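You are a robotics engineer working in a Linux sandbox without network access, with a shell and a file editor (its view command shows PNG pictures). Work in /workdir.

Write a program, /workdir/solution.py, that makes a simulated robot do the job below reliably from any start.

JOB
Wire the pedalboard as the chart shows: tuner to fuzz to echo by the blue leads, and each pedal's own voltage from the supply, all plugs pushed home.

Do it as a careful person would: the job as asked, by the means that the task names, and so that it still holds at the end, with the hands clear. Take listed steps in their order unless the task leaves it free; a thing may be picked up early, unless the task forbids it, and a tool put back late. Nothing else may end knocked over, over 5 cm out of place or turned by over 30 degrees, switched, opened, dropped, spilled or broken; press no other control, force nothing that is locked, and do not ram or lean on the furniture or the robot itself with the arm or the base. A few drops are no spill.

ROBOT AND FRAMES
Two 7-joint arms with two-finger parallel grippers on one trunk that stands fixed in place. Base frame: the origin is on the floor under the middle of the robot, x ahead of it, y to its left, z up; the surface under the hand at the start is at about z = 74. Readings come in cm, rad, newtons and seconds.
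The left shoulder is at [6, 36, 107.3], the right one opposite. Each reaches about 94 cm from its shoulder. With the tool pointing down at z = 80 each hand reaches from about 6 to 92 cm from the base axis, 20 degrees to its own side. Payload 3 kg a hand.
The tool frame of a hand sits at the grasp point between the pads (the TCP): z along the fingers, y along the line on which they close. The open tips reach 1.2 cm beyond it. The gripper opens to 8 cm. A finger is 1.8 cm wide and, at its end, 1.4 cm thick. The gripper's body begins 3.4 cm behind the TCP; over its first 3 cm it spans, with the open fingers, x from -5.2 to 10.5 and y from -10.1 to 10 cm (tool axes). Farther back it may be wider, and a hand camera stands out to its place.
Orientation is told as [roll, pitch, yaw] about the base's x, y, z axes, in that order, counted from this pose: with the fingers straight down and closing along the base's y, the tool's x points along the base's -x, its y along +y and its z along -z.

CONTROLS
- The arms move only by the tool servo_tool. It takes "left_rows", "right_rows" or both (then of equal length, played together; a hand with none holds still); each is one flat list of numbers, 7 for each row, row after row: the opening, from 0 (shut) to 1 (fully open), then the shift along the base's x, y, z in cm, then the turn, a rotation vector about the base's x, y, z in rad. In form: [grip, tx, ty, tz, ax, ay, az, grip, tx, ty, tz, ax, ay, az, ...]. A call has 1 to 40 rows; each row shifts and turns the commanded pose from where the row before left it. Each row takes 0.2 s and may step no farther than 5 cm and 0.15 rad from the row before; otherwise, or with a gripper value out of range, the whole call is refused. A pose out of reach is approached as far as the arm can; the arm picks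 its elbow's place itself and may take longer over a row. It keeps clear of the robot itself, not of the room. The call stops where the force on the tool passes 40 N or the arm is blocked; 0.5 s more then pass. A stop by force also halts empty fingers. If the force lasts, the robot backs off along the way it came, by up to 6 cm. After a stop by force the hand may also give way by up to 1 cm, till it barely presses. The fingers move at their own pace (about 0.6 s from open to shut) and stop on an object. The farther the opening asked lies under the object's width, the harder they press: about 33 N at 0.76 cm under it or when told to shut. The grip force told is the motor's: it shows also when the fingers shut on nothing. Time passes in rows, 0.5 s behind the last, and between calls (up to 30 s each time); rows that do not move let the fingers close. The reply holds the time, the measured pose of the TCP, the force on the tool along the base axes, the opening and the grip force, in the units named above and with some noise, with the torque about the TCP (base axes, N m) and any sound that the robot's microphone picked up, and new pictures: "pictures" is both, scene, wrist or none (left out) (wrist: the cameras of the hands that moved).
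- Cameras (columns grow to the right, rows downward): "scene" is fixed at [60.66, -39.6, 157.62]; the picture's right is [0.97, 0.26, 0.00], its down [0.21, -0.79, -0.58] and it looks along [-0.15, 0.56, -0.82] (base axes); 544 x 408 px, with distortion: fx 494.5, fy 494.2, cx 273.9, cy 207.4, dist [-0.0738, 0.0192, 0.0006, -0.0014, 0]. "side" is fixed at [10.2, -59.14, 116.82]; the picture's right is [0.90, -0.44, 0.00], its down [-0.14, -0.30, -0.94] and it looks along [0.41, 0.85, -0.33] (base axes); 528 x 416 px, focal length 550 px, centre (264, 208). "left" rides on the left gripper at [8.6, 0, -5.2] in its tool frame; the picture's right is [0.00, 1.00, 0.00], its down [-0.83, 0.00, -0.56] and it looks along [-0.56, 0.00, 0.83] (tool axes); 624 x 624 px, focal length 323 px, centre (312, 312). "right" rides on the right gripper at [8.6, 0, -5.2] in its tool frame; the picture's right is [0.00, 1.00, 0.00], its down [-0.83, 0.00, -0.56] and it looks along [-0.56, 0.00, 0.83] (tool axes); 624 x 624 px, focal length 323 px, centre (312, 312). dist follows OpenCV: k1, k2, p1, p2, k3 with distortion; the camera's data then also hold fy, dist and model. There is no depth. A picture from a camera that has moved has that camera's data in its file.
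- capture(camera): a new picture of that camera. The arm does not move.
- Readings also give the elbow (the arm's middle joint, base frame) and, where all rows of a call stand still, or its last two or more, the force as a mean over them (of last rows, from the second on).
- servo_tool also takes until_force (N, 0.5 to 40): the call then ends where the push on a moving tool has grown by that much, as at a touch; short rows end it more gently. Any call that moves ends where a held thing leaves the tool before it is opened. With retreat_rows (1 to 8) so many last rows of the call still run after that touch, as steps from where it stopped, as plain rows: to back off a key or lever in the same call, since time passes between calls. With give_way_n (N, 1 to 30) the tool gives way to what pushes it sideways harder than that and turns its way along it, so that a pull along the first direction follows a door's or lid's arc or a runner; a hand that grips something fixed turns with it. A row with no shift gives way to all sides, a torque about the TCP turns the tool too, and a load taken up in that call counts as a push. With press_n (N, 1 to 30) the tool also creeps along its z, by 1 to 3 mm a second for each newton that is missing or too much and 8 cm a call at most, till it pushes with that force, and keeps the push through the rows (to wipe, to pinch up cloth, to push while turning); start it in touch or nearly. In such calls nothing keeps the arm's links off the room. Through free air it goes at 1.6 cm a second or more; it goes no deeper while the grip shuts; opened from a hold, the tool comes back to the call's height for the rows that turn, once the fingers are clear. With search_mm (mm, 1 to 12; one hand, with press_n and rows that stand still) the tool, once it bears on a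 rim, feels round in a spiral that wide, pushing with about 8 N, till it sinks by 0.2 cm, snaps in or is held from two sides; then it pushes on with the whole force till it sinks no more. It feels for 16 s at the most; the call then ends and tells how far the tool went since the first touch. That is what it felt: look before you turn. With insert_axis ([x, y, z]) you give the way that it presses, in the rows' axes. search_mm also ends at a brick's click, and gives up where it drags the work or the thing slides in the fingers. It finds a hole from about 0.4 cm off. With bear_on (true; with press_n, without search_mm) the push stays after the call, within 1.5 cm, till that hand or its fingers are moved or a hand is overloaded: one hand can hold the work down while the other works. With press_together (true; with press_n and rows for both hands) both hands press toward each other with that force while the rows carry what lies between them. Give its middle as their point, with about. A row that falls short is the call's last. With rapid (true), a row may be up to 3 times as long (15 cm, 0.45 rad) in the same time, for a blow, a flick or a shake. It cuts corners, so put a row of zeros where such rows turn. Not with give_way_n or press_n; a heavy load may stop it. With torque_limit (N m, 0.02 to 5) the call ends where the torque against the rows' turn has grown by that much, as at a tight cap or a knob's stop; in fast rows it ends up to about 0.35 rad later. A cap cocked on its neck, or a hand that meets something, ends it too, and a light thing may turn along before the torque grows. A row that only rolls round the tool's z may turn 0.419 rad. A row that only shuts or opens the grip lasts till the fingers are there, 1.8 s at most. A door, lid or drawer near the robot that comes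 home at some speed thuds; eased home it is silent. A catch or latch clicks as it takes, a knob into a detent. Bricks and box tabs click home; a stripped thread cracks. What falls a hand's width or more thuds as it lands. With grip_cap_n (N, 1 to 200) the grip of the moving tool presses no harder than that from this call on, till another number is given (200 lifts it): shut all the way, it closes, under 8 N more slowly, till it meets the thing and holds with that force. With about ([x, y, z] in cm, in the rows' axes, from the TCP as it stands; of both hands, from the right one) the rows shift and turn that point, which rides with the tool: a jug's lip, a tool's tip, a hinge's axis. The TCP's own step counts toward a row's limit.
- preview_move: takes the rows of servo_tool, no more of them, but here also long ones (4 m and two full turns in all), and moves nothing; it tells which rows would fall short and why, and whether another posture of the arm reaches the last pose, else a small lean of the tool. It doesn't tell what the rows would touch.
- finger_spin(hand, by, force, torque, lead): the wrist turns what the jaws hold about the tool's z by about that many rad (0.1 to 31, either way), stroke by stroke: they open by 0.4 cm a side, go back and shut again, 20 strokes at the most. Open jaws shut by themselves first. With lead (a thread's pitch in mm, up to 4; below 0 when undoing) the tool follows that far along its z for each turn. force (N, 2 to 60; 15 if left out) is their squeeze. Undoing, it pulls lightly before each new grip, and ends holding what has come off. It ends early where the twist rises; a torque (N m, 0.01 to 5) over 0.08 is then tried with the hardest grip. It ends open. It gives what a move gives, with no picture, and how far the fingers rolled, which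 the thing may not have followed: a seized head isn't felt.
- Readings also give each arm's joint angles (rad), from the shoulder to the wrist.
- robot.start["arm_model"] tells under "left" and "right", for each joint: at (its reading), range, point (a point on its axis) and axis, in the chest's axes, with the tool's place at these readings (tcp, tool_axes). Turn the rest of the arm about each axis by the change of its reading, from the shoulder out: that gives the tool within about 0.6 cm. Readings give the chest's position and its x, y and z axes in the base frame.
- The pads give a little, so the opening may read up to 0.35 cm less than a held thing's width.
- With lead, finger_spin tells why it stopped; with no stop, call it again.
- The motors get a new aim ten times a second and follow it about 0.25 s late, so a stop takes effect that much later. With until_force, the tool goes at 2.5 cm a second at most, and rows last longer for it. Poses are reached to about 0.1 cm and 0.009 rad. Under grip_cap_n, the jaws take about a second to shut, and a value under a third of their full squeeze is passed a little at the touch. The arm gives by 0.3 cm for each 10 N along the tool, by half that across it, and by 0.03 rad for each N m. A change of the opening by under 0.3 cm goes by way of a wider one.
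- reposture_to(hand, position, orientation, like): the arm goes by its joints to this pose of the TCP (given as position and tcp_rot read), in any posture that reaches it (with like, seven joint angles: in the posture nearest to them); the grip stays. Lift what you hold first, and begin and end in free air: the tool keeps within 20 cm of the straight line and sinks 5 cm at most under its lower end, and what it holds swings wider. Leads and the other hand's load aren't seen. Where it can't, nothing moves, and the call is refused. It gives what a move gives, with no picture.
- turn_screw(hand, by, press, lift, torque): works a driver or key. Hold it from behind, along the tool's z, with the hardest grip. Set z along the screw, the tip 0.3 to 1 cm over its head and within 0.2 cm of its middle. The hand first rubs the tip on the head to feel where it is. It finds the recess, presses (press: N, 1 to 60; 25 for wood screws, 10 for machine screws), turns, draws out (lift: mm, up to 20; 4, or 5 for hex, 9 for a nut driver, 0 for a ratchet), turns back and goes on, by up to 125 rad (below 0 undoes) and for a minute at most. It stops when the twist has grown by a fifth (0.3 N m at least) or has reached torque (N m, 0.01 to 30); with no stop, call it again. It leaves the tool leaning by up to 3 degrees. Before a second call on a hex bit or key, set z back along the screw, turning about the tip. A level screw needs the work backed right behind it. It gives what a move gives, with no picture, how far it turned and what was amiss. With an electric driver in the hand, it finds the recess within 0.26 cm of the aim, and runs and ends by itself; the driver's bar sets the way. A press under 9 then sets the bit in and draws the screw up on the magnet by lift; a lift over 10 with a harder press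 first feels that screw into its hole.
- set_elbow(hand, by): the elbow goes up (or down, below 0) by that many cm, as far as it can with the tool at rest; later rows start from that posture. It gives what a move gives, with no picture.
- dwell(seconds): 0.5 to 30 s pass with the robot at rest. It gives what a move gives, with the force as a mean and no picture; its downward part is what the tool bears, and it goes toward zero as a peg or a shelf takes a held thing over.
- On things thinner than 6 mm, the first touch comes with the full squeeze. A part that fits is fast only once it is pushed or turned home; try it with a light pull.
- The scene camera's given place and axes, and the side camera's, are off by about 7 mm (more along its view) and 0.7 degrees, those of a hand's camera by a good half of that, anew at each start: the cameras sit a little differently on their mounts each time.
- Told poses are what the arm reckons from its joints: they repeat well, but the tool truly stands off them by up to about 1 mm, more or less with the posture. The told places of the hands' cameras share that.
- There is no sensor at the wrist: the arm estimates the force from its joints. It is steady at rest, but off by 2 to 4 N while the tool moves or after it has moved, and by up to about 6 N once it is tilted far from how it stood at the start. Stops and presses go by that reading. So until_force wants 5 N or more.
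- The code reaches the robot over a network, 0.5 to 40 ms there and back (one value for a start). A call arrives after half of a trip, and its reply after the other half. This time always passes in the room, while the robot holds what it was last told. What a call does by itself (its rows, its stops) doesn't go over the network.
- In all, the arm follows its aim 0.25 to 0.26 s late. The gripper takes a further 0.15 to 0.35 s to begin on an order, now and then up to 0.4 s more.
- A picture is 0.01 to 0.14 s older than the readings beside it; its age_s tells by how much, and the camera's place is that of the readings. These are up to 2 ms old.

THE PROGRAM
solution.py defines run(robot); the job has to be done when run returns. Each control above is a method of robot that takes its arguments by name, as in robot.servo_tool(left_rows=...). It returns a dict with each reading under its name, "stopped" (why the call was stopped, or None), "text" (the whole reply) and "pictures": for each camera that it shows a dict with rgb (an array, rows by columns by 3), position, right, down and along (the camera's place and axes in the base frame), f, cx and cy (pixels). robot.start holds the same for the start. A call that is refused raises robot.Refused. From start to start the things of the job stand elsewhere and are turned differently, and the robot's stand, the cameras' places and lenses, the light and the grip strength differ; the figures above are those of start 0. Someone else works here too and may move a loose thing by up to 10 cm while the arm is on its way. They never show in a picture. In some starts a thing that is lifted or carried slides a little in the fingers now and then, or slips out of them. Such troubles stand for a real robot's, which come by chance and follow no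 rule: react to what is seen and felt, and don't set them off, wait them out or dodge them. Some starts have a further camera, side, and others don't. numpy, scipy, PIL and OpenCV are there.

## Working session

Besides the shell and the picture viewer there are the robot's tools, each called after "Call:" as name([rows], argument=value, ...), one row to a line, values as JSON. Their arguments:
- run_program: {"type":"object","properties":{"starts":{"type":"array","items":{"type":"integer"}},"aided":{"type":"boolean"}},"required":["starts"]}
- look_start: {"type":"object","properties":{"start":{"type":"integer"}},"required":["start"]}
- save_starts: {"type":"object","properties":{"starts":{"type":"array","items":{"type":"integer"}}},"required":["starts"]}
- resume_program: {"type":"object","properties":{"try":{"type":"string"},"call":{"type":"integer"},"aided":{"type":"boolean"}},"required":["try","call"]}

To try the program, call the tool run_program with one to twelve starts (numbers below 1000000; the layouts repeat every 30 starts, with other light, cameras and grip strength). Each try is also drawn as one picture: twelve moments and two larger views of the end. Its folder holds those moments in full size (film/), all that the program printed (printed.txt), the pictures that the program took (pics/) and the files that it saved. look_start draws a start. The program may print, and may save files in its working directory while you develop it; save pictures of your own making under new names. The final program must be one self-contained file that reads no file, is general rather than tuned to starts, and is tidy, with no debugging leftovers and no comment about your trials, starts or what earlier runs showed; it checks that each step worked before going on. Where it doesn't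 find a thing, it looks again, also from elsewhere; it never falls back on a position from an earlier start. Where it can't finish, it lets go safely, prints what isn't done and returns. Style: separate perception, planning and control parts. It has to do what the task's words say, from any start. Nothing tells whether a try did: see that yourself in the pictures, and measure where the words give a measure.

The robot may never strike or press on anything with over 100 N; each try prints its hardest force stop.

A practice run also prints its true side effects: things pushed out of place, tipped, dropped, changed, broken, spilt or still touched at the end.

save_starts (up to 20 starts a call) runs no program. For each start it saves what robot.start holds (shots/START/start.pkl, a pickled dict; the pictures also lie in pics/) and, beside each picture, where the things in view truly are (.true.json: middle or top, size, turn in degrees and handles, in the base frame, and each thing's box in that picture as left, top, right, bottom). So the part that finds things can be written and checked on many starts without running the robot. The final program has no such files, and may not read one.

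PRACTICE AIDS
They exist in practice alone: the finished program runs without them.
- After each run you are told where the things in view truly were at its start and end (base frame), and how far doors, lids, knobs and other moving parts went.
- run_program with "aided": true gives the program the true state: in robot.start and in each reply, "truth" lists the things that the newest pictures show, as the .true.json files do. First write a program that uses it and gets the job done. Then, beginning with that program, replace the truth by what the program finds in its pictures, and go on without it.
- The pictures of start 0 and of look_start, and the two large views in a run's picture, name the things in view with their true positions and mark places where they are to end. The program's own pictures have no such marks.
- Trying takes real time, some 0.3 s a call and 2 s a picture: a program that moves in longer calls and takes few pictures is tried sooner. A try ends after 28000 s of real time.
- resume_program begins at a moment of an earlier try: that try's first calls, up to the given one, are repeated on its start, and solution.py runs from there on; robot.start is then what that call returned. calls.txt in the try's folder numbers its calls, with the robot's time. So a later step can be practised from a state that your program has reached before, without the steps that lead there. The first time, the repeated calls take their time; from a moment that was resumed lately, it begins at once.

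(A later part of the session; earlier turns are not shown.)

```bash
cd /workdir && cat src/e_kinematics.py src/f_grasp.py src/f_moves.py
```

```text
# ======================================================================================
# Planning: the arm's posture
# ======================================================================================

def glide(start, end, step, turn, eased=False):
    """Poses from `start` to `end`, at most `step` and `turn` apart."""
    count = max(np.linalg.norm(end.position - start.position) / step,
                np.hypot(end.yaw - start.yaw, end.tilt - start.tilt) / turn)
    count = max(1, int(np.ceil(count * (1.5 if eased else 1))))
    shares = np.arange(1, count + 1) / count
    return [start.toward(end, share) for share in (shares ** 2 * (3 - 2 * shares) if eased else shares)]


class Kinematics:
    """Foresees an arm's postures, to keep its joints in range and its elbow within the shoulder's width."""
    ELBOW_OUT = 2.0
    LONGEST = 70.5        # from shoulder to wrist

    def __init__(self, model, chest, chest_axes):
        frame = np.array(chest_axes).T
        self.rest, self.limits = np.array(model["at"]), np.array(model["range"])
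        self.axes = np.array(model["axis"]) @ frame.T
        self.axes /= np.linalg.norm(self.axes, axis=1, keepdims=True)
        self.points = np.array(model["point"]) @ frame.T + chest
        self.tcp = frame @ model["tcp"] + chest
        self.tool = frame @ np.array(model["tool_axes"]).T
        self.shoulder = self.points[1] * [1, 1, 0] + chest[2] * UP
        self.wrist = (self.points[4] - self.tcp) @ self.tool
        self.outward = np.sign(self.shoulder[1])

    def forward(self, joints):
        """The TCP, the tool's axes, the Jacobian and a point on each joint's axis."""
        rotation, shift, axes, points = np.eye(3), np.zeros(3), [], []
        turns = Rotation.from_rotvec(self.axes * (joints - self.rest)[:, None]).as_matrix()
        for axis, point, turn in zip(self.axes, self.points, turns):
            axes.append(rotation @ axis)
            points.append(rotation @ point + shift)
            shift, rotation = shift + rotation @ (point - turn @ point), rotation @ turn
        tcp, axes, points = rotation @ self.tcp + shift, np.array(axes), np.array(points)
        return tcp, rotation @ self.tool, np.r_[np.cross(axes, tcp - points).T, axes.T], points

    def settle(self, joints, pose):
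        """The nearest joint angles for a nearby pose."""
        target = pose.axes
        for _ in range(2):
            tcp, axes, jacobian, _ = self.forward(joints)
            error = np.r_[pose.position - tcp, Rotation.from_matrix(target @ axes.T).as_rotvec()]
            joints = joints + np.linalg.lstsq(jacobian, error, rcond=None)[0]
        return joints

    def too_far(self, pose):
        """Whether the wrist, which stands off the tool's axis, is out of reach whichever way it stands."""
        shoulder = (self.shoulder - pose.position) @ pose.axes
        return np.hypot(np.hypot(*shoulder[:2]) - np.hypot(*self.wrist[:2]), shoulder[2] - self.wrist[2]) > self.LONGEST

    def follows(self, joints, start, poses):
        """Whether the arm gets through these poses from this posture."""
        for end in poses:
            for pose in glide(start, end, 8.0, 0.4):
                joints = self.settle(joints, pose)
                tcp, _, _, points = self.forward(joints)
                if ((joints < self.limits[:, 0] + 0.04).any() or (joints > self.limits[:, 1] - 0.04).any()
                        or np.linalg.norm(tcp - pose.position) > 0.3
                        or np.linalg.norm(points[4] - self.shoulder) > self.LONGEST
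                        or (points[3, 1] - self.shoulder[1]) * self.outward > self.ELBOW_OUT):
                    return False
            start = end
        return True

    def swung(self, joints, pose, sense):
        """The posture with the elbow a little farther in (sense 1) or out (-1)."""
        idle = 0.25 * np.linalg.svd(self.forward(joints)[2])[2][-1]
        return min((self.settle(joints + way * idle, pose) for way in (1, -1)),
                   key=lambda option: sense * self.outward * self.forward(option)[3][3, 1])

    def posture_for(self, joints, start, poses):
        """The posture at `start`, as near the present one as may be, that gets through the poses."""
        if any(self.too_far(pose) for pose in poses):
            return None
        if self.follows(joints, start, poses):
            return joints
        options = {1: joints, -1: joints}
        for _, sense in product(range(6), (1, -1)):
            options[sense] = self.swung(options[sense], start, sense)
            if self.follows(options[sense], start, poses):
                return options[sense]
        return None
# ======================================================================================
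# Planning: room for the hand, and grasps
# ======================================================================================

FAIR_GRASP = 3.0               # the highest cost of a grasp that is worth trying
TALL_TOP = TABLE + 11.0
WALL_ROOM = 6.5                # the hand may reach so far past the table's left edge
LOOP_LENGTH = 17.5             # the cord of a finished wire reaches so far out


def box_points(xs, ys, z):
    return np.array(list(product(xs, ys, [z])))


HAND_UNDERSIDE = np.concatenate([
    box_points([-2.1, 0.0, 2.1], np.linspace(-10.1, 10.1, 15), -3.45),
    box_points([-5.2, -3.7], [-1.6, 1.6], -4.5),
    box_points([4.0, 6.5, 8.5, 10.5], [-2.6, 0.0, 2.6], -3.3)])


def finger_points(inner, outer):
    """Places on the ends of both fingers, in the tool's axes, between these distances from the TCP."""
    across = np.linspace(inner, outer, 7)
    return box_points(np.linspace(-0.5, 0.5, 7) * FINGER_WIDTH, np.r_[-across, across], FINGER_REACH)


def outside_loop(wire, side, out):
    """How far these places lie outside the loop that a wire's cord makes; below zero inside it."""
    left, right = wire
    half = np.interp(out, [6.0, 15.0, LOOP_LENGTH], [(left.side - right.side) / 2, 3.5, 1.0])
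    beside = abs(side - (left.side + right.side) / 2) - half
    return np.where(out > LOOP_LENGTH, np.hypot(np.maximum(beside, 0), out - LOOP_LENGTH),
                    np.maximum(beside, out - LOOP_LENGTH))


@dataclass(frozen=True, eq=False)
class Scene:
    """What is known of the table at one moment."""
    board: Board
    room: Room
    ground: Ground
    plugs: list
    filled: frozenset

    @property
    def wires(self):
        """The wires that are begun or finished."""
        return frozenset(wire for wire in CHART if self.filled.intersection(wire))

    def clearance(self, pose, opening):
        """How far the hand stays from the board, the plugs in it, the wall and other things."""
        fingers = finger_points(opening / 2, opening / 2 + FINGER_THICKNESS)
        points = pose.position + np.r_[HAND_UNDERSIDE, fingers] @ pose.axes.T
        side, out = self.board.local(points)
        boxes = [(0.0, 21.3, 0.2, PEDAL_TOP), (0.0, 21.0, -2.2, KNOB_TOP), (0.0, BOARD_HALF_WIDTH, 0.7, PEDAL_BOTTOM)]
        boxes += [(socket.side, socket.kind.radius, socket.kind.seated - socket.kind.boot,
                   SOCKET_HEIGHT + socket.kind.radius - 0.3) for socket in self.filled]
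        gaps = [np.maximum.reduce([abs(side - middle) - half, out - front, -BOARD_DEPTH - out, points[:, 2] - top])
                for middle, half, front, top in boxes]
        gaps += [np.maximum(self.room.to_tall(points) - 0.3, points[:, 2] - TALL_TOP),
                 self.room.left + WALL_ROOM - points[:, 1]]
        return np.min(gaps)

    def clutter(self, points):
        """How surely something lies on the table at these places."""
        return self.ground.grid.at(self.ground.solid, points)

    def raised_cords(self, points, own):
        """The cost of reaching down at these places, where cords slope from plugged plugs to the table."""
        side, out = self.board.local(points)
        near = np.any([abs(side - socket.side) < 1.5 + 0.3 * out for socket in self.filled], 0) & (out < 15.0)
        if not near.any():
            return 0.0
        rise = np.interp(out, [5.0, 15.0], [3.3, 0.0]) * [[0.75], [1.1]]
        seen = self.ground.view.cast(points * [1, 1, 0] + (Ground.LEVEL + rise)[..., None] * UP, Ground.LEVEL)
        cords = self.clutter(seen) * (own.gap(seen) > 0.2 if own else 1)
        return (near * cords.max(0) * np.interp(out, [9.0, 14.0], [16.0, 4.0])).mean()


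@dataclass(frozen=True, eq=False)
class Grasp:
    pose: Pose
    opening: float
    width: float          # of what the fingers shut on
    cost: float


def grasps_at(scene, place, direction, radius, own=None):
    """Ways to take a round thing that runs along `direction`. Fingers at a slant turn it as they shut."""
    neighbours = [plug for plug in scene.plugs if not (own and own.overlaps(plug))
                  and plug.gap(place) < 6.0 and plug.quality > LIKELY_PLUG + 0.05]
    slimness = np.interp(radius, [0.5, 0.7], [1.0, 0.45])
    grasps = []
    for slant, tilt in product(np.radians(np.arange(-50, 51, 10)), (0.0, 0.14, 0.26)):
        height = TABLE + 0.08 + FINGER_REACH * np.cos(tilt) + FINGER_WIDTH / 2 * np.sin(tilt)
        centred = Pose(place, wrap(direction + slant), tilt).at_height(height)
        centred = centred.shifted(-(height - TABLE - radius) * np.tan(tilt) * heading(centred.yaw))
        tight = FINGER_WIDTH * np.tan(abs(slant)) + 2 * radius / np.cos(slant)
        clearance = scene.clearance(centred, tight + 1.3)
        if clearance < 0.35 or abs(centred.yaw) > 2.9:
            continue
        options = []
        for left, right in ((0.65, 0.65), (0.3, 0.3), (0.1, 0.65), (0.65, 0.1)):
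            pose, opening = centred.shifted((left - right) / 2 * centred.axes[:, 1]), tight + left + right
            under, between = (pose.position + finger_points(*span) @ pose.axes.T for span in (
                (opening / 2, opening / 2 + FINGER_THICKNESS), (0.0, opening / 2)))
            between = between[abs((between - place) @ heading(direction + np.pi / 2)) > radius + 0.25]
            gap = min([plug.gap(np.r_[under, between]).min() for plug in neighbours], default=1.0)
            cost = (1.3 * slant ** 2 + 2.5 * tilt + 0.6 * max(1.2 - clearance, 0) + 1.2 * (0.65 - min(left, right))
                    + slimness * 7.0 * scene.clutter(under).mean() + 4.5 * scene.clutter(between).mean()
                    + scene.raised_cords(np.r_[under, between], own) + np.interp(gap, [-0.3, 0.1, 0.4], [4.0, 0.7, 0.0]))
            options.append(Grasp(pose, opening, 2 * radius, cost))
        grasps.append(min(options, key=lambda grasp: grasp.cost))
    return grasps


def best_first(grasps):
    return sorted(grasps, key=lambda grasp: grasp.cost)


def plug_grasps(scene, plug):
    """Ways to take a plug by its body with its tip ahead, the best first."""
    kind = plug.kind
    shifts = (0.0, -0.6, 0.35) if kind is PATCH else (0.0, -0.3)
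    return best_first(replace(grasp, cost=grasp.cost + 0.5 * abs(shift) + max(shift, 0)) for shift in shifts
                      for grasp in grasps_at(scene, plug.point(kind.hold + shift), plug.yaw, kind.radius, plug))


def lead_grasps(scene, lead):
    """Ways to take a lead anywhere: for each place along it, the best few."""
    kind = lead.kind
    places = [(plug.point(np.mean(kind.body)), plug.yaw, kind.radius, plug) for plug in lead.plugs]
    for before, place, after in zip(lead.cord[2::6], lead.cord[3::6], lead.cord[4::6]):
        if scene.ground.grid.at(scene.ground.cord(kind), place) > 0.6 and scene.room.to_edge(place) > 1.5:
            places.append((np.r_[place, TABLE], np.arctan2(*(after - before)[::-1]), kind.cord_radius, None))
    for place, direction, radius, own in places:
        grasps = [replace(grasp, cost=grasp.cost + 0.5 * (own is None)) for turn in (0.0, np.pi)
                  for grasp in best_first(grasps_at(scene, place, direction + turn, radius, own))[:3]]
        yield place, [grasp for grasp in best_first(grasps) if grasp.cost < FAIR_GRASP + 1.0]


def socket_grasp(plug, tilt):
    """The way to take a plug that sticks in a socket."""
    kind = plug.kind
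    pose = Pose(plug.point(kind.hold) + (FINGER_REACH - kind.radius) * UP, plug.yaw, tilt)
    return Grasp(pose, 2 * kind.radius + 0.9, 2 * kind.radius, 3.0 * tilt)
# ======================================================================================
# Planning: the moves
# ======================================================================================

FREE_HEIGHT = TABLE + 13.0     # of the TCP: the hand passes over everything on the table
CARRY_HEIGHT = TABLE + 9.0
HANG_HEIGHT = TABLE + 39.0     # of the TCP: a lead hangs clear of the table
LAID_OUT = 8.0                 # the plugs of a lead that is laid down lie so far from the board


def ready_pose(board, socket, tilt):
    """In front of a socket, where the hand's camera sees both it and the held plug."""
    return Pose(board.point(socket.side, 12.5, TABLE + 6.3), board.yaw, tilt)


def watch_pose(board, socket):
    """Above a socket, where the hand's camera sees the plug in it."""
    return Pose(board.point(socket.side, 3.5, FREE_HEIGHT), board.yaw, 0.25)


def way_in(board, socket, hold):
    """The hand's poses: above the place before the socket, lined up before it, and home."""
    home = hold.pose_for(seated_plug(board, socket))
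    lined_up = home.shifted(-(socket.kind.tip - socket.kind.seated + 0.9) * heading(board.yaw))
    return lined_up.shifted(2.0 * UP), lined_up, home


@dataclass(frozen=True, eq=False)
class Landing:
    """Lift a lead till it hangs, face the board and let it down at `side`. A leaning hand reaches farther.

    The cord keeps its bend, so the lower plug comes to lie on that side of the held one.
    """
    side: float
    bend: int
    lean: float = 0.0

    def route(self, board, start):
        """The poses on the way up, and those on the way down."""
        def hanging(side, out, yaw):
            place = board.point(side, out, HANG_HEIGHT + 3.0 * self.lean) + (8.0 - 5.0 * self.lean) * heading(yaw)
            return Pose(place, yaw, max(start.tilt, self.lean))

        raised = start.at_height(CARRY_HEIGHT)
        lifted = hanging(np.clip(board.local(start.position)[0], -8.0, 8.0), 14.5, start.yaw)
        return ((raised, raised.toward(lifted, 0.75).at_height(TABLE + 22.0), lifted),
                (hanging(self.side, 13.0, board.yaw), self.end(board, start.tilt)))

    def end(self, board, tilt):
        return Pose(board.point(self.side, 10.0, TABLE + 7.0), board.yaw, tilt)

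    def laid(self, board, tilt):
        """Where to put the held plug down beside the other one."""
        return Pose(board.point(self.side - 2.5 * self.bend, LAID_OUT + 1.0, TABLE + FINGER_REACH + 0.3 + tilt), board.yaw, tilt)


@dataclass(frozen=True, eq=False)
class Carry:
    """Take `plug` to `socket`, with its lead let down at `landing` first. Without a socket, lay it down there."""
    plug: Plug
    socket: Socket
    landing: Landing = None

    def route(self, board, start):
        """The poses on the way up, and those on the way down."""
        if self.landing:
            return self.landing.route(board, start)
        return (start.at_height(FREE_HEIGHT),), (ready_pose(board, self.socket, start.tilt).at_height(FREE_HEIGHT),)

    def poses(self, board, pose):
        """Every pose on the way, from above the grasp at `pose` on."""
        up, down = self.route(board, pose)
        if self.socket is None:
            return pose.at_height(FREE_HEIGHT), pose, *up, *down, self.landing.laid(board, pose.tilt)
        home = way_in(board, self.socket, Hold.of(self.plug, pose))[-1]
        return pose.at_height(FREE_HEIGHT), pose, *up, *down, ready_pose(board, self.socket, pose.tilt), home


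@dataclass(frozen=True, eq=False)
class Haul:
    """Draw a lead over the table."""
    shift: np.ndarray

    def poses(self, board, pose):
        return pose.at_height(FREE_HEIGHT), pose, pose.shifted(self.shift)


def laid_lead(board, kind, landing):
    """A lead as it will lie when it has been laid down: a U with its plugs toward the board."""
    middle, half, start = landing.side + 0.3 * landing.bend, -2.3 * landing.bend, LAID_OUT - kind.boot
    leg, arc = np.arange(start, start + 13.0, 0.6), np.linspace(0, np.pi, 12)
    cord = board.point(middle + half * np.r_[1 + 0 * leg, np.cos(arc), -1 + 0 * leg],
                       np.r_[leg, start + 13.0 + 2.3 * np.sin(arc), leg[::-1]], 0.0)
    return Lead(tuple(Plug(kind, board.point(middle + sign * half, LAID_OUT + 1 - sign, TABLE), board.yaw)
                      for sign in (1, -1)), cord[:, :2])


def hauled_lead(lead, place, shift):
    """A lead as it will lie when it has been drawn by `shift` at `place`: it follows a pull, but hardly a push."""
    lever = place[:2] - lead.cord.mean(0)
    pulled = lever @ shift[:2] > 0.6 * np.linalg.norm(lever) * np.linalg.norm(shift)
    apart = 0.6 * abs(np.arange(len(lead.cord)) - np.linalg.norm(lead.cord - place[:2], axis=1).argmin())
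    shares = np.interp(apart, [2.0, 16.0, CORD_LENGTH], [1.0, 0.75, 0.5] if pulled else [1.0, 0.2, 0.2])
    return Lead(tuple(replace(plug, middle=plug.middle + share * shift) for plug, share in zip(lead.plugs, shares[[0, -1]])),
                lead.cord + shares[:, None] * shift[:2])
```

```bash
cd /workdir && cat src/f_outlook.py src/g_arm.py
```

```text
# ======================================================================================
# Planning: the order of the work
# ======================================================================================

LAY_COST, HAUL_COST, COVERED_COST, HARDEST = 2.0, 2.2, 6.0, 4.5
SCATTER = box_points([-1.5, 0.0, 1.5], [-1.5, 0.0, 1.5], 0.0)


def first_socket(wire, bend):
    """The socket to fill first, so that the other plug comes to lie toward its own."""
    return wire[1] if bend > 0 else wire[0]


class Outlook:
    """Weighs the next moves by how hard they leave the rest of the job.

    A plug is hard to take among the raised cords of finished wires, and a lead must not be lifted from under another.
    `tried` are earlier landings, as (socket, side), after which the other plug could not be taken.
    """

    def __init__(self, scene, leads, tried):
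        self.scene, self.board, self.leads, self.tried = scene, scene.board, frozenset(leads), tried
        self.covers = {(upper, lower) for upper, lower in product(leads, leads)
                       if upper.kind is not lower.kind and lies_under(scene.ground, lower, upper)}
        for name in ("resting_plug", "room_cost", "loop_cost", "crowd_cost", "landing_cost", "trap_cost", "remainder"):
            setattr(self, name, cache(getattr(self, name)))

    # ---- How hard a plug is to take; its place is known to within `doubt` times SCATTER ----

    def room_cost(self, plug, doubt):
        hand = Pose(plug.point(plug.kind.hold), plug.yaw).at_height(TABLE + FINGER_REACH)
        slant = next((abs(slant) for slant in (0.0, -0.45, 0.45, -0.85, 0.85)
                      if self.scene.clearance(replace(hand, yaw=plug.yaw + slant), 3.0) > 0.5), 2.0)
        return 1.3 * slant ** 2 + max(2.0 + 3.0 * doubt - self.scene.room.to_edge(plug.middle), 0)

    def loop_cost(self, plug, doubt, wire):
        side, out = self.board.local(plug.point([[plug.kind.hold], [plug.kind.boot]]) + doubt * SCATTER)
        outside = outside_loop(wire, side, out)
        return (np.interp(abs(outside), [1.8, 3.5], [4.5, 0.0]) * np.interp(out, [12.0, 17.0], [1.0, 0.5])
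                + (1.0 + 2.0 * doubt) * (outside < 0)).mean()

    def crowd_cost(self, plug, doubt, lead):
        places = plug.point(plug.kind.hold) + doubt * SCATTER
        cords = 0.0 if plug in lead.plugs else np.interp(lead.distance_to(places), [1.8, 3.0], [1.0, 0.0])
        plugs = sum(np.interp(other.gap(places), [1.6, 2.8], [2.0, 0.0]) for other in lead.plugs if other is not plug)
        return np.mean(cords * (0.8 if plug.kind is PATCH else 1.4) + plugs)

    def spot_cost(self, plug, doubt, wired, leads):
        return (self.room_cost(plug, doubt) + sum(self.loop_cost(plug, doubt, wire) for wire in wired)
                + sum(self.crowd_cost(plug, doubt, lead) for lead in leads))

    # ---- How hard a lead is to lift and to let down ----

    def trap_cost(self, lead, wire):
        return 0.8 * (outside_loop(wire, *self.board.local(np.c_[lead.cord, 0 * lead.cord[:, 0]])) < -1.0).any()

    def lift_cost(self, lead, wired, others):
        return (sum(self.trap_cost(lead, wire) for wire in wired) + 3.0 * (1 - lead.plugs[0].quality)
                + COVERED_COST * any((other, lead) in self.covers for other in others))

    def resting_plug(self, socket, offset):
        kind = socket.kind
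        return Plug(kind, self.board.point(socket.side + offset, kind.rests, TABLE), self.board.yaw + kind.splay * offset)

    def landings(self, socket, bend, wired, others):
        """Where to let a lead down whose first plug goes to `socket`: (cost, side), the best first."""
        options = []
        for offset in bend * np.arange(9.0, 19.0, 1.5):
            side = socket.side + offset - bend * socket.kind.drift
            cost = (self.spot_cost(self.resting_plug(socket, offset), 1.0, wired, others) + 0.12 * abs(abs(offset) - 13.5)
                    + sum(0.6 + 1.2 * (abs(side - old) < 2.5) for first, old in self.tried if first is socket))
            options.append((cost, side))
        return sorted(options)

    def landing_cost(self, wire, bend, wired, others):
        return self.landings(first_socket(wire, bend), bend, wired, others)[0][0]

    def remainder(self, wired, leads):
        """The cost of the best way to wire these leads."""
        totals = []
        for lead, wire in product(leads, CHART):
            if wire not in wired and wire[0].kind is lead.kind:
                others = leads - {lead}
                ways = [min(self.spot_cost(plug, 0.0, wired, leads), HARDEST) + self.landing_cost(wire, bend, wired, others)
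                        + (LAY_COST + 1.0) * (bend != lead.bend(plug)) for plug in lead.plugs for bend in (1, -1)]
                totals.append(min(ways) + self.lift_cost(lead, wired, others) + self.remainder(wired | {wire}, others))
        return min(totals, default=0.0)

    def remainder_with(self, lead, moved, on_top):
        """The cost of the rest if `lead` lay as `moved`."""
        others = self.leads - {lead}
        for other in others:
            if other.kind is not lead.kind and other.distance_to(moved.cord).min() < 1.0:
                self.covers.add((other, moved) if (other, lead) in self.covers and not on_top else (moved, other))
        return self.remainder(self.scene.wires, others | {moved})

    # ---- The next moves, each as (cost, grasp, move) ----

    def carries(self, plug, grasps, cost, socket, side, bend):
        for lean, grasp in product((0.0, 0.5), grasps):
            landing = Landing(side, bend, lean)
            ends = [landing.end(self.board, 0.0)] if socket else [landing.laid(self.board, 0.0)]
            if all(self.scene.clearance(end, 3.0) > 0.8 for end in ends):
                yield cost + 0.6 * lean, grasp, Carry(plug, socket, landing)

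    def first_plugs(self, lead, plug, grasps, wires):
        """Ways to begin one of these wires with this plug."""
        wired, others, bend = self.scene.wires, self.leads - {lead}, lead.bend(plug)
        for wire in wires:
            if wire[0].kind is lead.kind:
                later = self.lift_cost(lead, wired, others) + self.remainder(wired | {wire}, others)
                socket = first_socket(wire, bend)
                for cost, side in self.landings(socket, bend, wired, others)[:4]:
                    yield from self.carries(plug, grasps, later + cost, socket, side, bend)

    def lays(self, lead, plug, grasps):
        """Ways to lay a lead down anew by this plug."""
        cost = LAY_COST + self.lift_cost(lead, self.scene.wires, self.leads - {lead})
        for side in np.arange(-18.0, 25.0, 3.0):
            landing = Landing(side, lead.bend(plug))
            laid = laid_lead(self.board, lead.kind, landing)
            risk = 0.5 * sum(self.spot_cost(end, 0.7, self.scene.wires, self.leads - {lead}) for end in laid.plugs)
            yield from self.carries(plug, grasps, cost + risk + self.remainder_with(lead, laid, True), None, side, landing.bend)

    def hauls(self, lead):
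        """Ways to draw a lead over the table."""
        scene, fingers = self.scene, box_points(*[np.arange(-1.5, 1.6, 0.5)] * 2, 0.0)
        shifts = [length * heading(self.board.yaw + k * np.pi / 4) for length in (5.0, 9.0) for k in range(8)]
        for (place, grasps), shift in product(lead_grasps(scene, lead), shifts):
            moved, way = hauled_lead(lead, place, shift), np.linspace(0.2, 1, 5)[:, None] * shift
            grasps = [grasp for grasp in grasps
                      if all(scene.clearance(grasp.pose.shifted(part + 0.6 * UP), grasp.opening) > 0.35 for part in way[::2])]
            if grasps and scene.room.to_edge(np.array([place + shift] + [plug.middle for plug in moved.plugs])).min() > 2.5:
                swept = (place + way[:, None] + fingers).reshape(-1, 3)
                cost = (HAUL_COST + 4.0 * (scene.clutter(swept) * (lead.distance_to(swept) > 1.1)).mean()
                        + scene.raised_cords(swept, None) + self.remainder_with(lead, moved, False))
                yield from ((cost, grasp, Haul(shift)) for grasp in grasps)

    def moves(self, wires, reluctance):
        """All ways to go on. Those that only move a lead cost `reluctance` more."""
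        for lead in self.leads:
            shuffles = list(self.hauls(lead))
            for plug in lead.plugs:
                grasps = [grasp for grasp in plug_grasps(self.scene, plug)[:20] if grasp.cost < FAIR_GRASP]
                if grasps:
                    yield from self.first_plugs(lead, plug, grasps, wires)
                    shuffles += self.lays(lead, plug, grasps)
            yield from ((cost + reluctance, grasp, move) for cost, grasp, move in shuffles)
# ======================================================================================
# Control: one arm
# ======================================================================================

class Arm:
    """Moves one hand. Both arms share `readings`, the robot's newest reply."""
    ROW_TIME, MOST_ROWS = 0.2, 40

    def __init__(self, robot, side, readings):
        self.robot, self.side, self.readings = robot, side, readings
        self.kinematics = Kinematics(readings["arm_model"][side], np.array(readings["chest position"]),
                                     readings["chest axes"])
        self.asked_opening = FULL_OPENING
        self.mount, self.calibrated = np.zeros(6), False

    def read(self, name):
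        return np.array(self.readings[f"{self.side}_{name}"], float)

    @property
    def pose(self):
        _, pitch, yaw = self.read("tcp_rot")
        return Pose(self.read("position"), yaw, -pitch)

    @property
    def opening(self):
        return float(self.read("opening"))

    def look(self):
        picture = self.robot.capture(camera=self.side)["pictures"][self.side]
        return View(picture, self.mount, self.opening)

    def send(self, steps, **options):
        """Run rows of shift and turn; returns why they were stopped, or None."""
        rows = [float(value) for step in steps for value in (self.asked_opening / FULL_OPENING, *step)]
        self.readings.update(self.robot.servo_tool(**{f"{self.side}_rows": rows}, **options))
        return self.readings["stopped"]

    def try_move(self, *poses, speed=22.0, turn_rate=0.7, eased=False, **options):
        """Go through these poses; returns why the arm was stopped, or None."""
        start, steps = self.pose, []
        position = start.position
        axes = Rotation.from_euler("xyz", self.read("tcp_rot")).as_matrix() * [-1, 1, -1]
        for end in poses:
            for pose in glide(start, end, speed * self.ROW_TIME, turn_rate * self.ROW_TIME, eased):
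                steps.append([*(pose.position - position), *Rotation.from_matrix(pose.axes @ axes.T).as_rotvec()])
                position, axes = pose.position, pose.axes
            start = end
        for first in range(0, len(steps), self.MOST_ROWS):
            if self.send(steps[first:first + self.MOST_ROWS], **options):
                break
        return self.readings["stopped"]

    def move(self, *poses, **options):
        stopped = self.try_move(*poses, **options)
        if stopped or np.linalg.norm(self.pose.position - poses[-1].position) > 1.0:
            raise Trouble(f"the {self.side} hand did not get there: {stopped or 'out of reach'}")

    def set_opening(self, opening):
        self.asked_opening = opening
        self.send([[0.0] * 6])

    def posture_for(self, poses):
        return self.kinematics.posture_for(self.read("joint angles"), self.pose, poses)

    def reaches(self, *poses):
        return self.posture_for(poses) is not None

    def prepare(self, *poses):
        """In free air, swing the elbow to where it suits all of these poses."""
        joints = self.posture_for(poses)
        if joints is None:
            raise Trouble(f"the {self.side} arm has no posture for this move")
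        if abs(joints - self.read("joint angles")).max() > 0.01:
            self.readings.update(self.robot.reposture_to(
                hand=self.side, position=self.read("position").tolist(),
                orientation=self.read("tcp_rot").tolist(), like=joints.tolist()))

    def travel(self, pose):
        self.prepare(pose)
        self.move(pose)

    def park(self):
        """Go up and aside, out of the other arm's way."""
        self.asked_opening = FULL_OPENING
        self.travel(Pose(np.array([42.0, 32.0 * self.kinematics.outward, TABLE + 37.0]), 0.0))
```

```bash
cd /workdir && cat src/h_job.py; cat dev.py devkit.py
```

```text
# ======================================================================================
# Control: the job
# ======================================================================================

class Job:
    MOST_STEPS = 30
    SURVEYS = ((0.0, 12.0), (14.0, 14.0), (-14.0, 14.0))

    def __init__(self, robot):
        self.robot, self.readings = robot, dict(robot.start)
        self.left, self.right = (Arm(robot, side, self.readings) for side in ("left", "right"))
        self.arm = self.left
        self.board = self.room = None
        self.board_doubted = False
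        self.filled = set()
        self.strangers, self.bend = [], 1
        self.mishaps = []
        self.landings = []

    def run(self):
        for _ in range(self.MOST_STEPS):
            try:
                if self.room is None:
                    self.find_board()
                elif self.open_wires():
                    self.next_step()
                elif self.inspect():
                    self.arm.park()
                    print("The pedalboard is wired.")
                    return
            except (Trouble, self.robot.Refused) as trouble:
                print("Trouble:", trouble)
                self.let_go()
        undone = [f"{left.name} to {right.name}" for left, right in self.open_wires()]
        print("Not done:", ", ".join(undone) or "the last check that all plugs are home")

    def open_wires(self):
        return [wire for wire in CHART if not self.filled.issuperset(wire)]

    # ---- Looking -------------------------------------------------------------------

    def use(self, arm):
        if arm is not self.arm:
            self.arm.park()
            self.arm = arm
        if not arm.calibrated:
            self.calibrate()

    def overlook(self, side, out):
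        self.arm.asked_opening = FULL_OPENING
        self.arm.travel(Pose(self.board.point(side, out, TABLE + 27.0), self.board.yaw, -0.15))
        return self.arm.look()

    def find_board(self):
        """Find the board, at first roughly and then by its sockets, and map the table around it."""
        self.right.park()
        self.board = search_board([View(picture) for picture in self.robot.start["pictures"].values()])
        for x, y in ((45, 20), (55, 5), (60, 28), (45, -10)):
            if self.board is None:
                self.left.travel(Pose(np.array([x, y, HANG_HEIGHT]), 0.0))
                scene = View(self.robot.capture(camera="scene")["pictures"]["scene"])
                self.board = search_board([self.left.look(), scene])
        if self.board is None:
            raise Trouble("the pedalboard is nowhere to be seen")
        views = [self.overlook(side, 12.0) for side in (12.0, 0.0, -12.0)]
        self.board = search_board(views) or self.board
        self.calibrate()
        self.room = Room([view.with_mount(self.left.mount) for view in views], self.board)

    def calibrate(self):
        """Look at the sockets from several sides, to learn how the hand's camera sits."""
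        arm, board, views = self.arm, self.board, []
        stands = [(-13, 13, 15, 0.45, 0.25), (-3, 13, 14, -0.4, 0.25), (0, 8, 12, 0, 0),
                  (3, 13, 14, 0.4, 0.25), (13, 13, 15, -0.45, 0.25)]
        if arm is self.right:
            stands = [(-24, 13, 15, 0.5, 0.25), (-18, 9, 13, 0.0, 0.1), (-12, 13, 14, -0.3, 0.25),
                      (-12, 12, 13, 0.5, 0.25), (-6, 12, 14, 0.1, 0.25)]
        for side, out, height, turn, tilt in stands:
            pose = Pose(board.point(side, out, TABLE + height), board.yaw + turn, tilt)
            if arm.reaches(pose):
                arm.travel(pose)
                views.append(arm.look())
        doubt = [1.0, 1.0, 0.05, 0.05] if arm is self.left else [0.1, 0.1, 0.05, 0.004]
        board, mount, agreeing = fit_sockets(views, board, self.empty_sockets(), arm.mount, doubt,
                                             [0.4, 0.4, 0.5, 0.008, 0.008, 0.008], 1.0)
        if len(agreeing) < 4:
            raise Trouble(f"the {arm.side} camera does not find the sockets")
        arm.mount, arm.calibrated = mount, True
        if arm is self.left:
            self.board = board

    def empty_sockets(self):
        return [socket for socket in SOCKETS.values() if socket not in self.filled]

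    def check_board(self, view):
        """Find the board anew if this overview shows it elsewhere."""
        rough = search_board([view])
        if rough and (np.linalg.norm(rough.origin - self.board.origin) > 2.0 or abs(rough.yaw - self.board.yaw) > 0.08):
            print("The board has moved.")
        elif not self.board_doubted:
            return view
        self.board, self.board_doubted = rough or self.board, False
        self.calibrate()
        return self.overlook(*self.SURVEYS[0])

    def scene(self, view, around, margin, least=LIKELY_PLUG):
        ground = Ground(view, self.board, Grid.around(around.reshape(-1, 3), margin, 10))
        plugs = [plug for kind in (PATCH, POWER) for plug in find_plugs(ground, self.room, kind, least)]
        return Scene(self.board, self.room, ground, plugs, frozenset(self.filled))

    def survey(self, side, out):
        self.use(self.left)
        view = self.check_board(self.overlook(side, out))
        return self.scene(view, self.board.point([-38, 38], [[0], [30]], 0), 1.0)

    # ---- Choosing what to do next ---------------------------------------------------

    def next_step(self):
        begun = [wire for wire in self.open_wires() if self.filled.intersection(wire)]
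        if begun:
            self.finish_wire(*sorted(begun[0], key=lambda socket: socket not in self.filled))
        else:
            self.begin_wire()

    def wariness(self, grasp):
        """The added cost of a grasp like one that has failed."""
        return sum(0.7 + 1.3 * (abs(pose.yaw - grasp.pose.yaw) < 0.25) for pose in self.mishaps
                   if np.linalg.norm(pose.position - grasp.pose.position) < 1.5)

    def choose(self, options, arms=None):
        """Of (cost, grasp, plan) options the cheapest that an arm can do, as (arm, grasp, plan); or None."""
        options = [(cost + grasp.cost + self.wariness(grasp), grasp, plan) for cost, grasp, plan in options
                   if grasp.cost + self.wariness(grasp) < FAIR_GRASP + 1.5]
        ranked = sorted(((cost + 0.8 * (arm is self.right), arm, grasp, plan) for cost, grasp, plan in options
                         for arm in arms or (self.left, self.right)), key=lambda option: option[0])
        beyond = set()
        for _, arm, grasp, plan in ranked:
            if (arm, grasp) not in beyond:
                poses = plan.poses(self.board, grasp.pose)
                if not arm.reaches(*poses[:2]):
                    beyond.add((arm, grasp))
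                elif arm.reaches(*poses):
                    return arm, grasp, plan
        return None

    def begin_wire(self):
        for stand in self.SURVEYS:
            scene = self.survey(*stand)
            leads = [lead for kind in {wire[0].kind for wire in self.open_wires()}
                     for lead in find_loose_leads(scene.ground, [plug for plug in scene.plugs if plug.kind is kind])]
            choice = (self.choose(first_steps(scene, leads, self.open_wires()))
                      or self.choose(option for lead in leads for option in hauls(scene, lead, 0.0)))
            if choice and isinstance(choice[2], Haul):
                return self.haul(scene, *choice)
            if choice:
                self.strangers = [plug for lead in leads for plug in lead.plugs
                                  if lead is not choice[2].lead and plug.kind is choice[2].plug.kind]
                self.bend = choice[2].lead.bend(choice[2].plug)
                return self.connect(scene, *choice)
        raise Trouble("no loose lead can be taken")

    def finish_wire(self, done, socket):
        last = sum(wire[0].kind is socket.kind for wire in self.open_wires()) == 1
        for stand in self.SURVEYS:
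            scene = self.survey(*stand)
            lead = find_other_end(scene.ground, [plug for plug in scene.plugs if plug.kind is socket.kind],
                                  seated_plug(self.board, done), None if last else self.strangers)
            if lead:
                step = Step(lead, lead.plugs[0], socket)
                choice = self.choose((0.0, grasp, step) for grasp in plug_grasps(scene, step.plug))
                if choice:
                    return self.connect(scene, *choice)
                break
        return self.lay_again(scene, lead, done, socket)

    # ---- Handling ------------------------------------------------------------------

    def connect(self, scene, arm, grasp, step):
        """Look at the plug from close by, take it and put it into its socket."""
        print(f"Taking a {step.plug.kind.name} plug to {step.socket.name} with the {arm.side} hand.")
        poses = step.poses(self.board, grasp.pose)
        overhead = [poses[0].shifted(ahead * heading(grasp.pose.yaw)) for ahead in (5.0, 2.5)]
        overhead = [pose for pose in overhead if scene.clearance(pose, grasp.opening) > 0 and arm.reaches(pose, *poses)]
        self.approach(arm, grasp, (*overhead[:1], *poses))

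        scene = self.scene(arm.look(), step.plug.middle, 9.0, least=0.5)
        plug = next((plug for plug in scene.plugs if plug.same_as(step.plug)), None)
        choice = plug and self.choose(((0.7 * abs(other.pose.yaw - grasp.pose.yaw), other, replace(step, plug=plug))
                                       for other in plug_grasps(scene, plug)), [arm])
        self.mishaps.append((choice[1] if choice else grasp).pose)
        if not choice:
            raise Trouble("there is no room for the fingers" if plug else "the plug is not where it was seen")
        _, grasp, step = choice
        arm.prepare(*step.poses(self.board, grasp.pose))
        pose = self.take(grasp)
        self.follow(step, pose)
        self.plug_in(step.socket, Hold.of(plug, pose))
        self.mishaps.pop()

    def approach(self, arm, grasp, poses):
        self.use(arm)
        arm.asked_opening = grasp.opening
        arm.prepare(*poses)
        arm.move(poses[0])

    def take(self, grasp):
        """Go down on a thing and shut the fingers; returns the pose in which they hold it."""
        arm = self.arm
        arm.asked_opening = grasp.opening
        arm.move(grasp.pose.at_height(FREE_HEIGHT), grasp.pose.at_height(max(TABLE + 6.0, grasp.pose.position[2] + 2.5)))
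        if arm.try_move(grasp.pose, speed=2.5, eased=True, until_force=8.0):
            if arm.pose.position[2] > grasp.pose.position[2] + max(grasp.width / 2 - 0.1, 0.15):
                raise Trouble("something is in the way of the fingers")
            arm.try_move(arm.pose.shifted(0.08 * UP))
        arm.set_opening(0.0)
        if not grasp.width - 0.3 < arm.opening < grasp.width + 0.12:
            opening = arm.opening
            arm.set_opening(grasp.opening)
            raise Trouble(f"the fingers shut to {opening:.2f} cm, not to {grasp.width:.2f} cm")
        return arm.pose

    def follow(self, step, start):
        """Carry the held plug to the front of its socket. Among plugged leads, feel for a snag while lifting."""
        route = step.route(self.board, start)
        lift = route[:1] if step.landing is None else route[:3]
        if not any(self.filled.issuperset(wire) for wire in CHART):
            self.arm.move(*lift, speed=12.0)
        elif self.arm.try_move(*lift, speed=2.5, until_force=9.0):
            self.arm.try_move(start.at_height(CARRY_HEIGHT), start.shifted(0.6 * UP), speed=8.0)
            self.arm.set_opening(self.arm.opening + 1.2)
            raise Trouble("the lead is caught or has slipped out")
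        if step.landing is None:
            self.arm.move(route[1], speed=12.0)
        else:
            self.landings.append((step.socket, step.landing))
            self.arm.move(route[3], speed=14.0, turn_rate=0.6, eased=True)
            self.arm.move(route[4], speed=10.0)

    def sight(self, socket, hold):
        """Look over the held plug at its socket; returns how the plug is held and where the board truly is."""
        arm = self.arm
        for lower in (0.0, 0.9):
            arm.move(ready_pose(self.board, socket, hold.tilt).shifted(-lower * UP), speed=10.0)
            view = View(arm.look().picture, arm.mount)
            hold, match = measure_hold(view, arm.pose, hold)
            print("  hold", np.round([*hold.middle, hold.tilt, match], 2)) if match < 0.3 or lower else 0
            if match < 0.25 or not -0.25 < hold.tilt < 0.5:
                raise Trouble("the plug does not sit well in the fingers")
            tip = arm.pose.position + arm.pose.axes @ hold.middle + socket.kind.tip * heading(self.board.yaw)
            hidden = view.cast(tip, self.board.origin[2] - 0.9)
            board, _, agreeing = fit_sockets([view], self.board, [socket], arm.mount, [0.2, 0.2, 0.2, 0.001], [0] * 6, 0.7)
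            if agreeing and (lower or self.board.local(hidden)[1] > 1.0):
                return hold, board
        self.board_doubted = True
        raise Trouble(f"{socket.name} is not where it was")

    def plug_in(self, socket, hold):
        arm, kind = self.arm, socket.kind
        for attempt in range(3):
            hold, board = self.sight(socket, hold)
            above, lined_up, home = way_in(board, socket, hold)
            arm.move(above, lined_up, speed=8.0)
            snapped = self.push(home, kind, search=attempt > 0)
            gap = (home.position - arm.pose.position) @ heading(board.yaw)
            print("  push", snapped, round(gap, 2))
            if snapped or gap < 0.45 * (kind.tip - kind.seated):
                self.release(socket)
                return None if snapped else self.push_again(socket, gap)
            arm.move(lined_up, above, speed=5.0)
        raise Trouble(f"the plug does not go into {socket.name}")

    def push(self, home, kind, search):
        """Push the lined-up plug in, as far as the fingers allow; returns whether it snapped home."""
        arm, ahead = self.arm, heading(home.yaw)
        if search:
            arm.send([[0.0] * 6] * 5, press_n=kind.push - 2, search_mm=4, insert_axis=ahead.tolist())
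        else:
            room = self.board.local(home.position)[1] - FINGER_WIDTH / 2 - FINGER_REACH * np.sin(home.tilt)
            arm.try_move(home.shifted(min(1.1, room + 0.5) * ahead), speed=1.5, until_force=kind.push)
        return "snap" in self.readings["text"]

    def release(self, socket):
        self.arm.set_opening(2 * socket.kind.radius + 0.8)
        self.filled.add(socket)
        self.arm.move(self.arm.pose.at_height(FREE_HEIGHT), speed=10.0)

    def push_again(self, socket, gap):
        """Take a plug that stands out of its socket by `gap`, and push it home."""
        plug, shift = seated_plug(self.board, socket), gap * heading(self.board.yaw)
        plug = replace(plug, middle=plug.middle - shift)
        choice = self.choose((0.0, socket_grasp(plug, tilt), Haul(shift)) for tilt in (0.0, 0.2))
        if choice is None:
            raise Trouble(f"the plug in {socket.name} is out of reach")
        arm, grasp, push = choice
        print(f"Pushing the plug in {socket.name} home with the {arm.side} hand.")
        self.approach(arm, grasp, push.poses(self.board, grasp.pose))
        print("  again", self.push(self.take(grasp).shifted(shift), plug.kind, search=False))
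        self.release(socket)

    def haul(self, scene, arm, grasp, haul):
        print(f"Drawing a lead into the open with the {arm.side} hand.")
        self.approach(arm, grasp, haul.poses(self.board, grasp.pose))
        self.mishaps.append(grasp.pose)
        pose = self.take(grasp).shifted(0.6 * UP)
        arm.try_move(pose, pose.shifted(haul.shift), speed=2.5, until_force=12.0)
        arm.set_opening(grasp.width + 1.0)
        arm.move(arm.pose.at_height(FREE_HEIGHT))

    def lay_again(self, scene, lead, done, mate):
        """Pull a lead's first plug out again and let the lead down anew, as its other plug cannot be taken."""
        plug = seated_plug(self.board, done)
        lead = lead or Lead((plug,), plug.middle[None, :2])
        scene = replace(scene, filled=scene.filled - {done})
        choice = self.choose((cost + 1.5 * sum(socket is done and abs(side - tried) < 3 for socket, tried in self.landings),
                              socket_grasp(plug, tilt), Step(lead, plug, done, side))
                             for tilt in (0.0, 0.2) for cost, side in landings(scene, lead, self.bend, done, mate))
        if choice is None:
            raise Trouble(f"the other plug of the lead in {done.name} cannot be taken")
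        arm, grasp, step = choice
        print(f"Laying the lead in {done.name} again with the {arm.side} hand.")
        self.approach(arm, grasp, step.poses(self.board, grasp.pose))
        pose = self.take(grasp)
        drawn = pose.shifted(-(plug.kind.tip + 1.0) * heading(pose.yaw))
        if arm.try_move(drawn, speed=2.5, until_force=30.0):
            arm.set_opening(grasp.opening)
            raise Trouble(f"the plug does not come out of {done.name}")
        self.filled.remove(done)
        self.follow(step, drawn)
        self.plug_in(done, Hold.of(plug, pose))

    def inspect(self):
        """Look at every plug from close by; returns whether all are home."""
        sockets = sorted(self.filled, key=lambda socket: -socket.side)
        for group in (sockets[:2], sockets[2:5], sockets[5:]):
            pose = Pose(self.board.point(np.mean([socket.side for socket in group]), 5.0, FREE_HEIGHT), self.board.yaw, 0.2)
            self.use(self.left if self.left.reaches(pose) else self.right)
            self.arm.asked_opening = FULL_OPENING
            self.arm.travel(pose)
            view = self.arm.look()
            print("  seats", [(*np.round(measure_seat(view, seated_plug(self.board, socket)), 2).tolist(), spot_socket(view, self.board, socket, 0.3) is None) for socket in group])
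        return True

    def let_go(self):
        """Lay down what the hand holds, and rise."""
        arm = self.arm
        if arm.asked_opening == 0.0:
            if arm.opening > 0.2:
                side, out = self.board.local(arm.pose.position)
                over = replace(arm.pose, position=self.board.point(np.clip(side, -16, 18), np.clip(out, 12, 15), 0.0))
                arm.try_move(over.at_height(max(arm.pose.position[2], CARRY_HEIGHT)), over.at_height(CARRY_HEIGHT), speed=10.0)
                arm.try_move(over.at_height(TABLE + 2.0), speed=2.0, eased=True, until_force=7.0)
            arm.set_opening(arm.opening + 1.2)
        if arm.pose.position[2] < FREE_HEIGHT:
            arm.try_move(arm.pose.at_height(FREE_HEIGHT), speed=10.0)


def run(robot):
    Job(robot).run()
MOST_TROUBLES=4
class _Enough(BaseException): pass
def run(robot):
    import builtins
    robot=Recorder(robot); job=Job(robot); t0=_time.time(); n=[0]
    def log(*a):
        text=' '.join(map(str,a)); robot.note(text)
        for x,y in (('Taking a ',''),(' plug to ','>'),(' with the ',' '),(' hand.',''),('the force on the tool changed by as much as was asked','touch')): text=text.replace(x,y)
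        builtins.print('%.0f'%job.readings['t'],text[:110],flush=True)
        n[0]+=text.startswith(('Trouble','Laying','Drawing'))
        if n[0]>MOST_TROUBLES: raise _Enough()
    globals()['print']=log
    try: job.run()
    except _Enough: pass
    finally:
        job.robot.note('end',board=(job.board.origin,job.board.yaw),mounts=(job.left.mount,job.right.mount))
        builtins.print('real %.0f cpu %.0f'%(_time.time()-t0,_time.process_time()),{k:int(v) for k,v in robot.real.items()},len(job.filled))
# dev only: records every reply for replay
import pickle as _pickle, time as _time
class Recorder:
    def __init__(self, robot):
        self._r=robot; self.real={}; self.start=robot.start; self.Refused=robot.Refused
        self._f=open('rec.pkl','wb'); _pickle.dump(('start',{},dict(robot.start)),self._f); self._f.flush()
    def note(self,name,**k):
        _pickle.dump(('note:'+name,k,None),self._f); self._f.flush()
    def __getattr__(self,name):
        def call(**k):
            t=_time.time()
            try: r=getattr(self._r,name)(**k)
            except self._r.Refused as e:
                _pickle.dump((name,k,{'refused':str(e)}),self._f); self._f.flush(); raise
            self.real[name]=self.real.get(name,0)+_time.time()-t; r=dict(r,real=_time.time()-t)
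            _pickle.dump((name,k,dict(r)),self._f); self._f.flush(); return r
        return call
```

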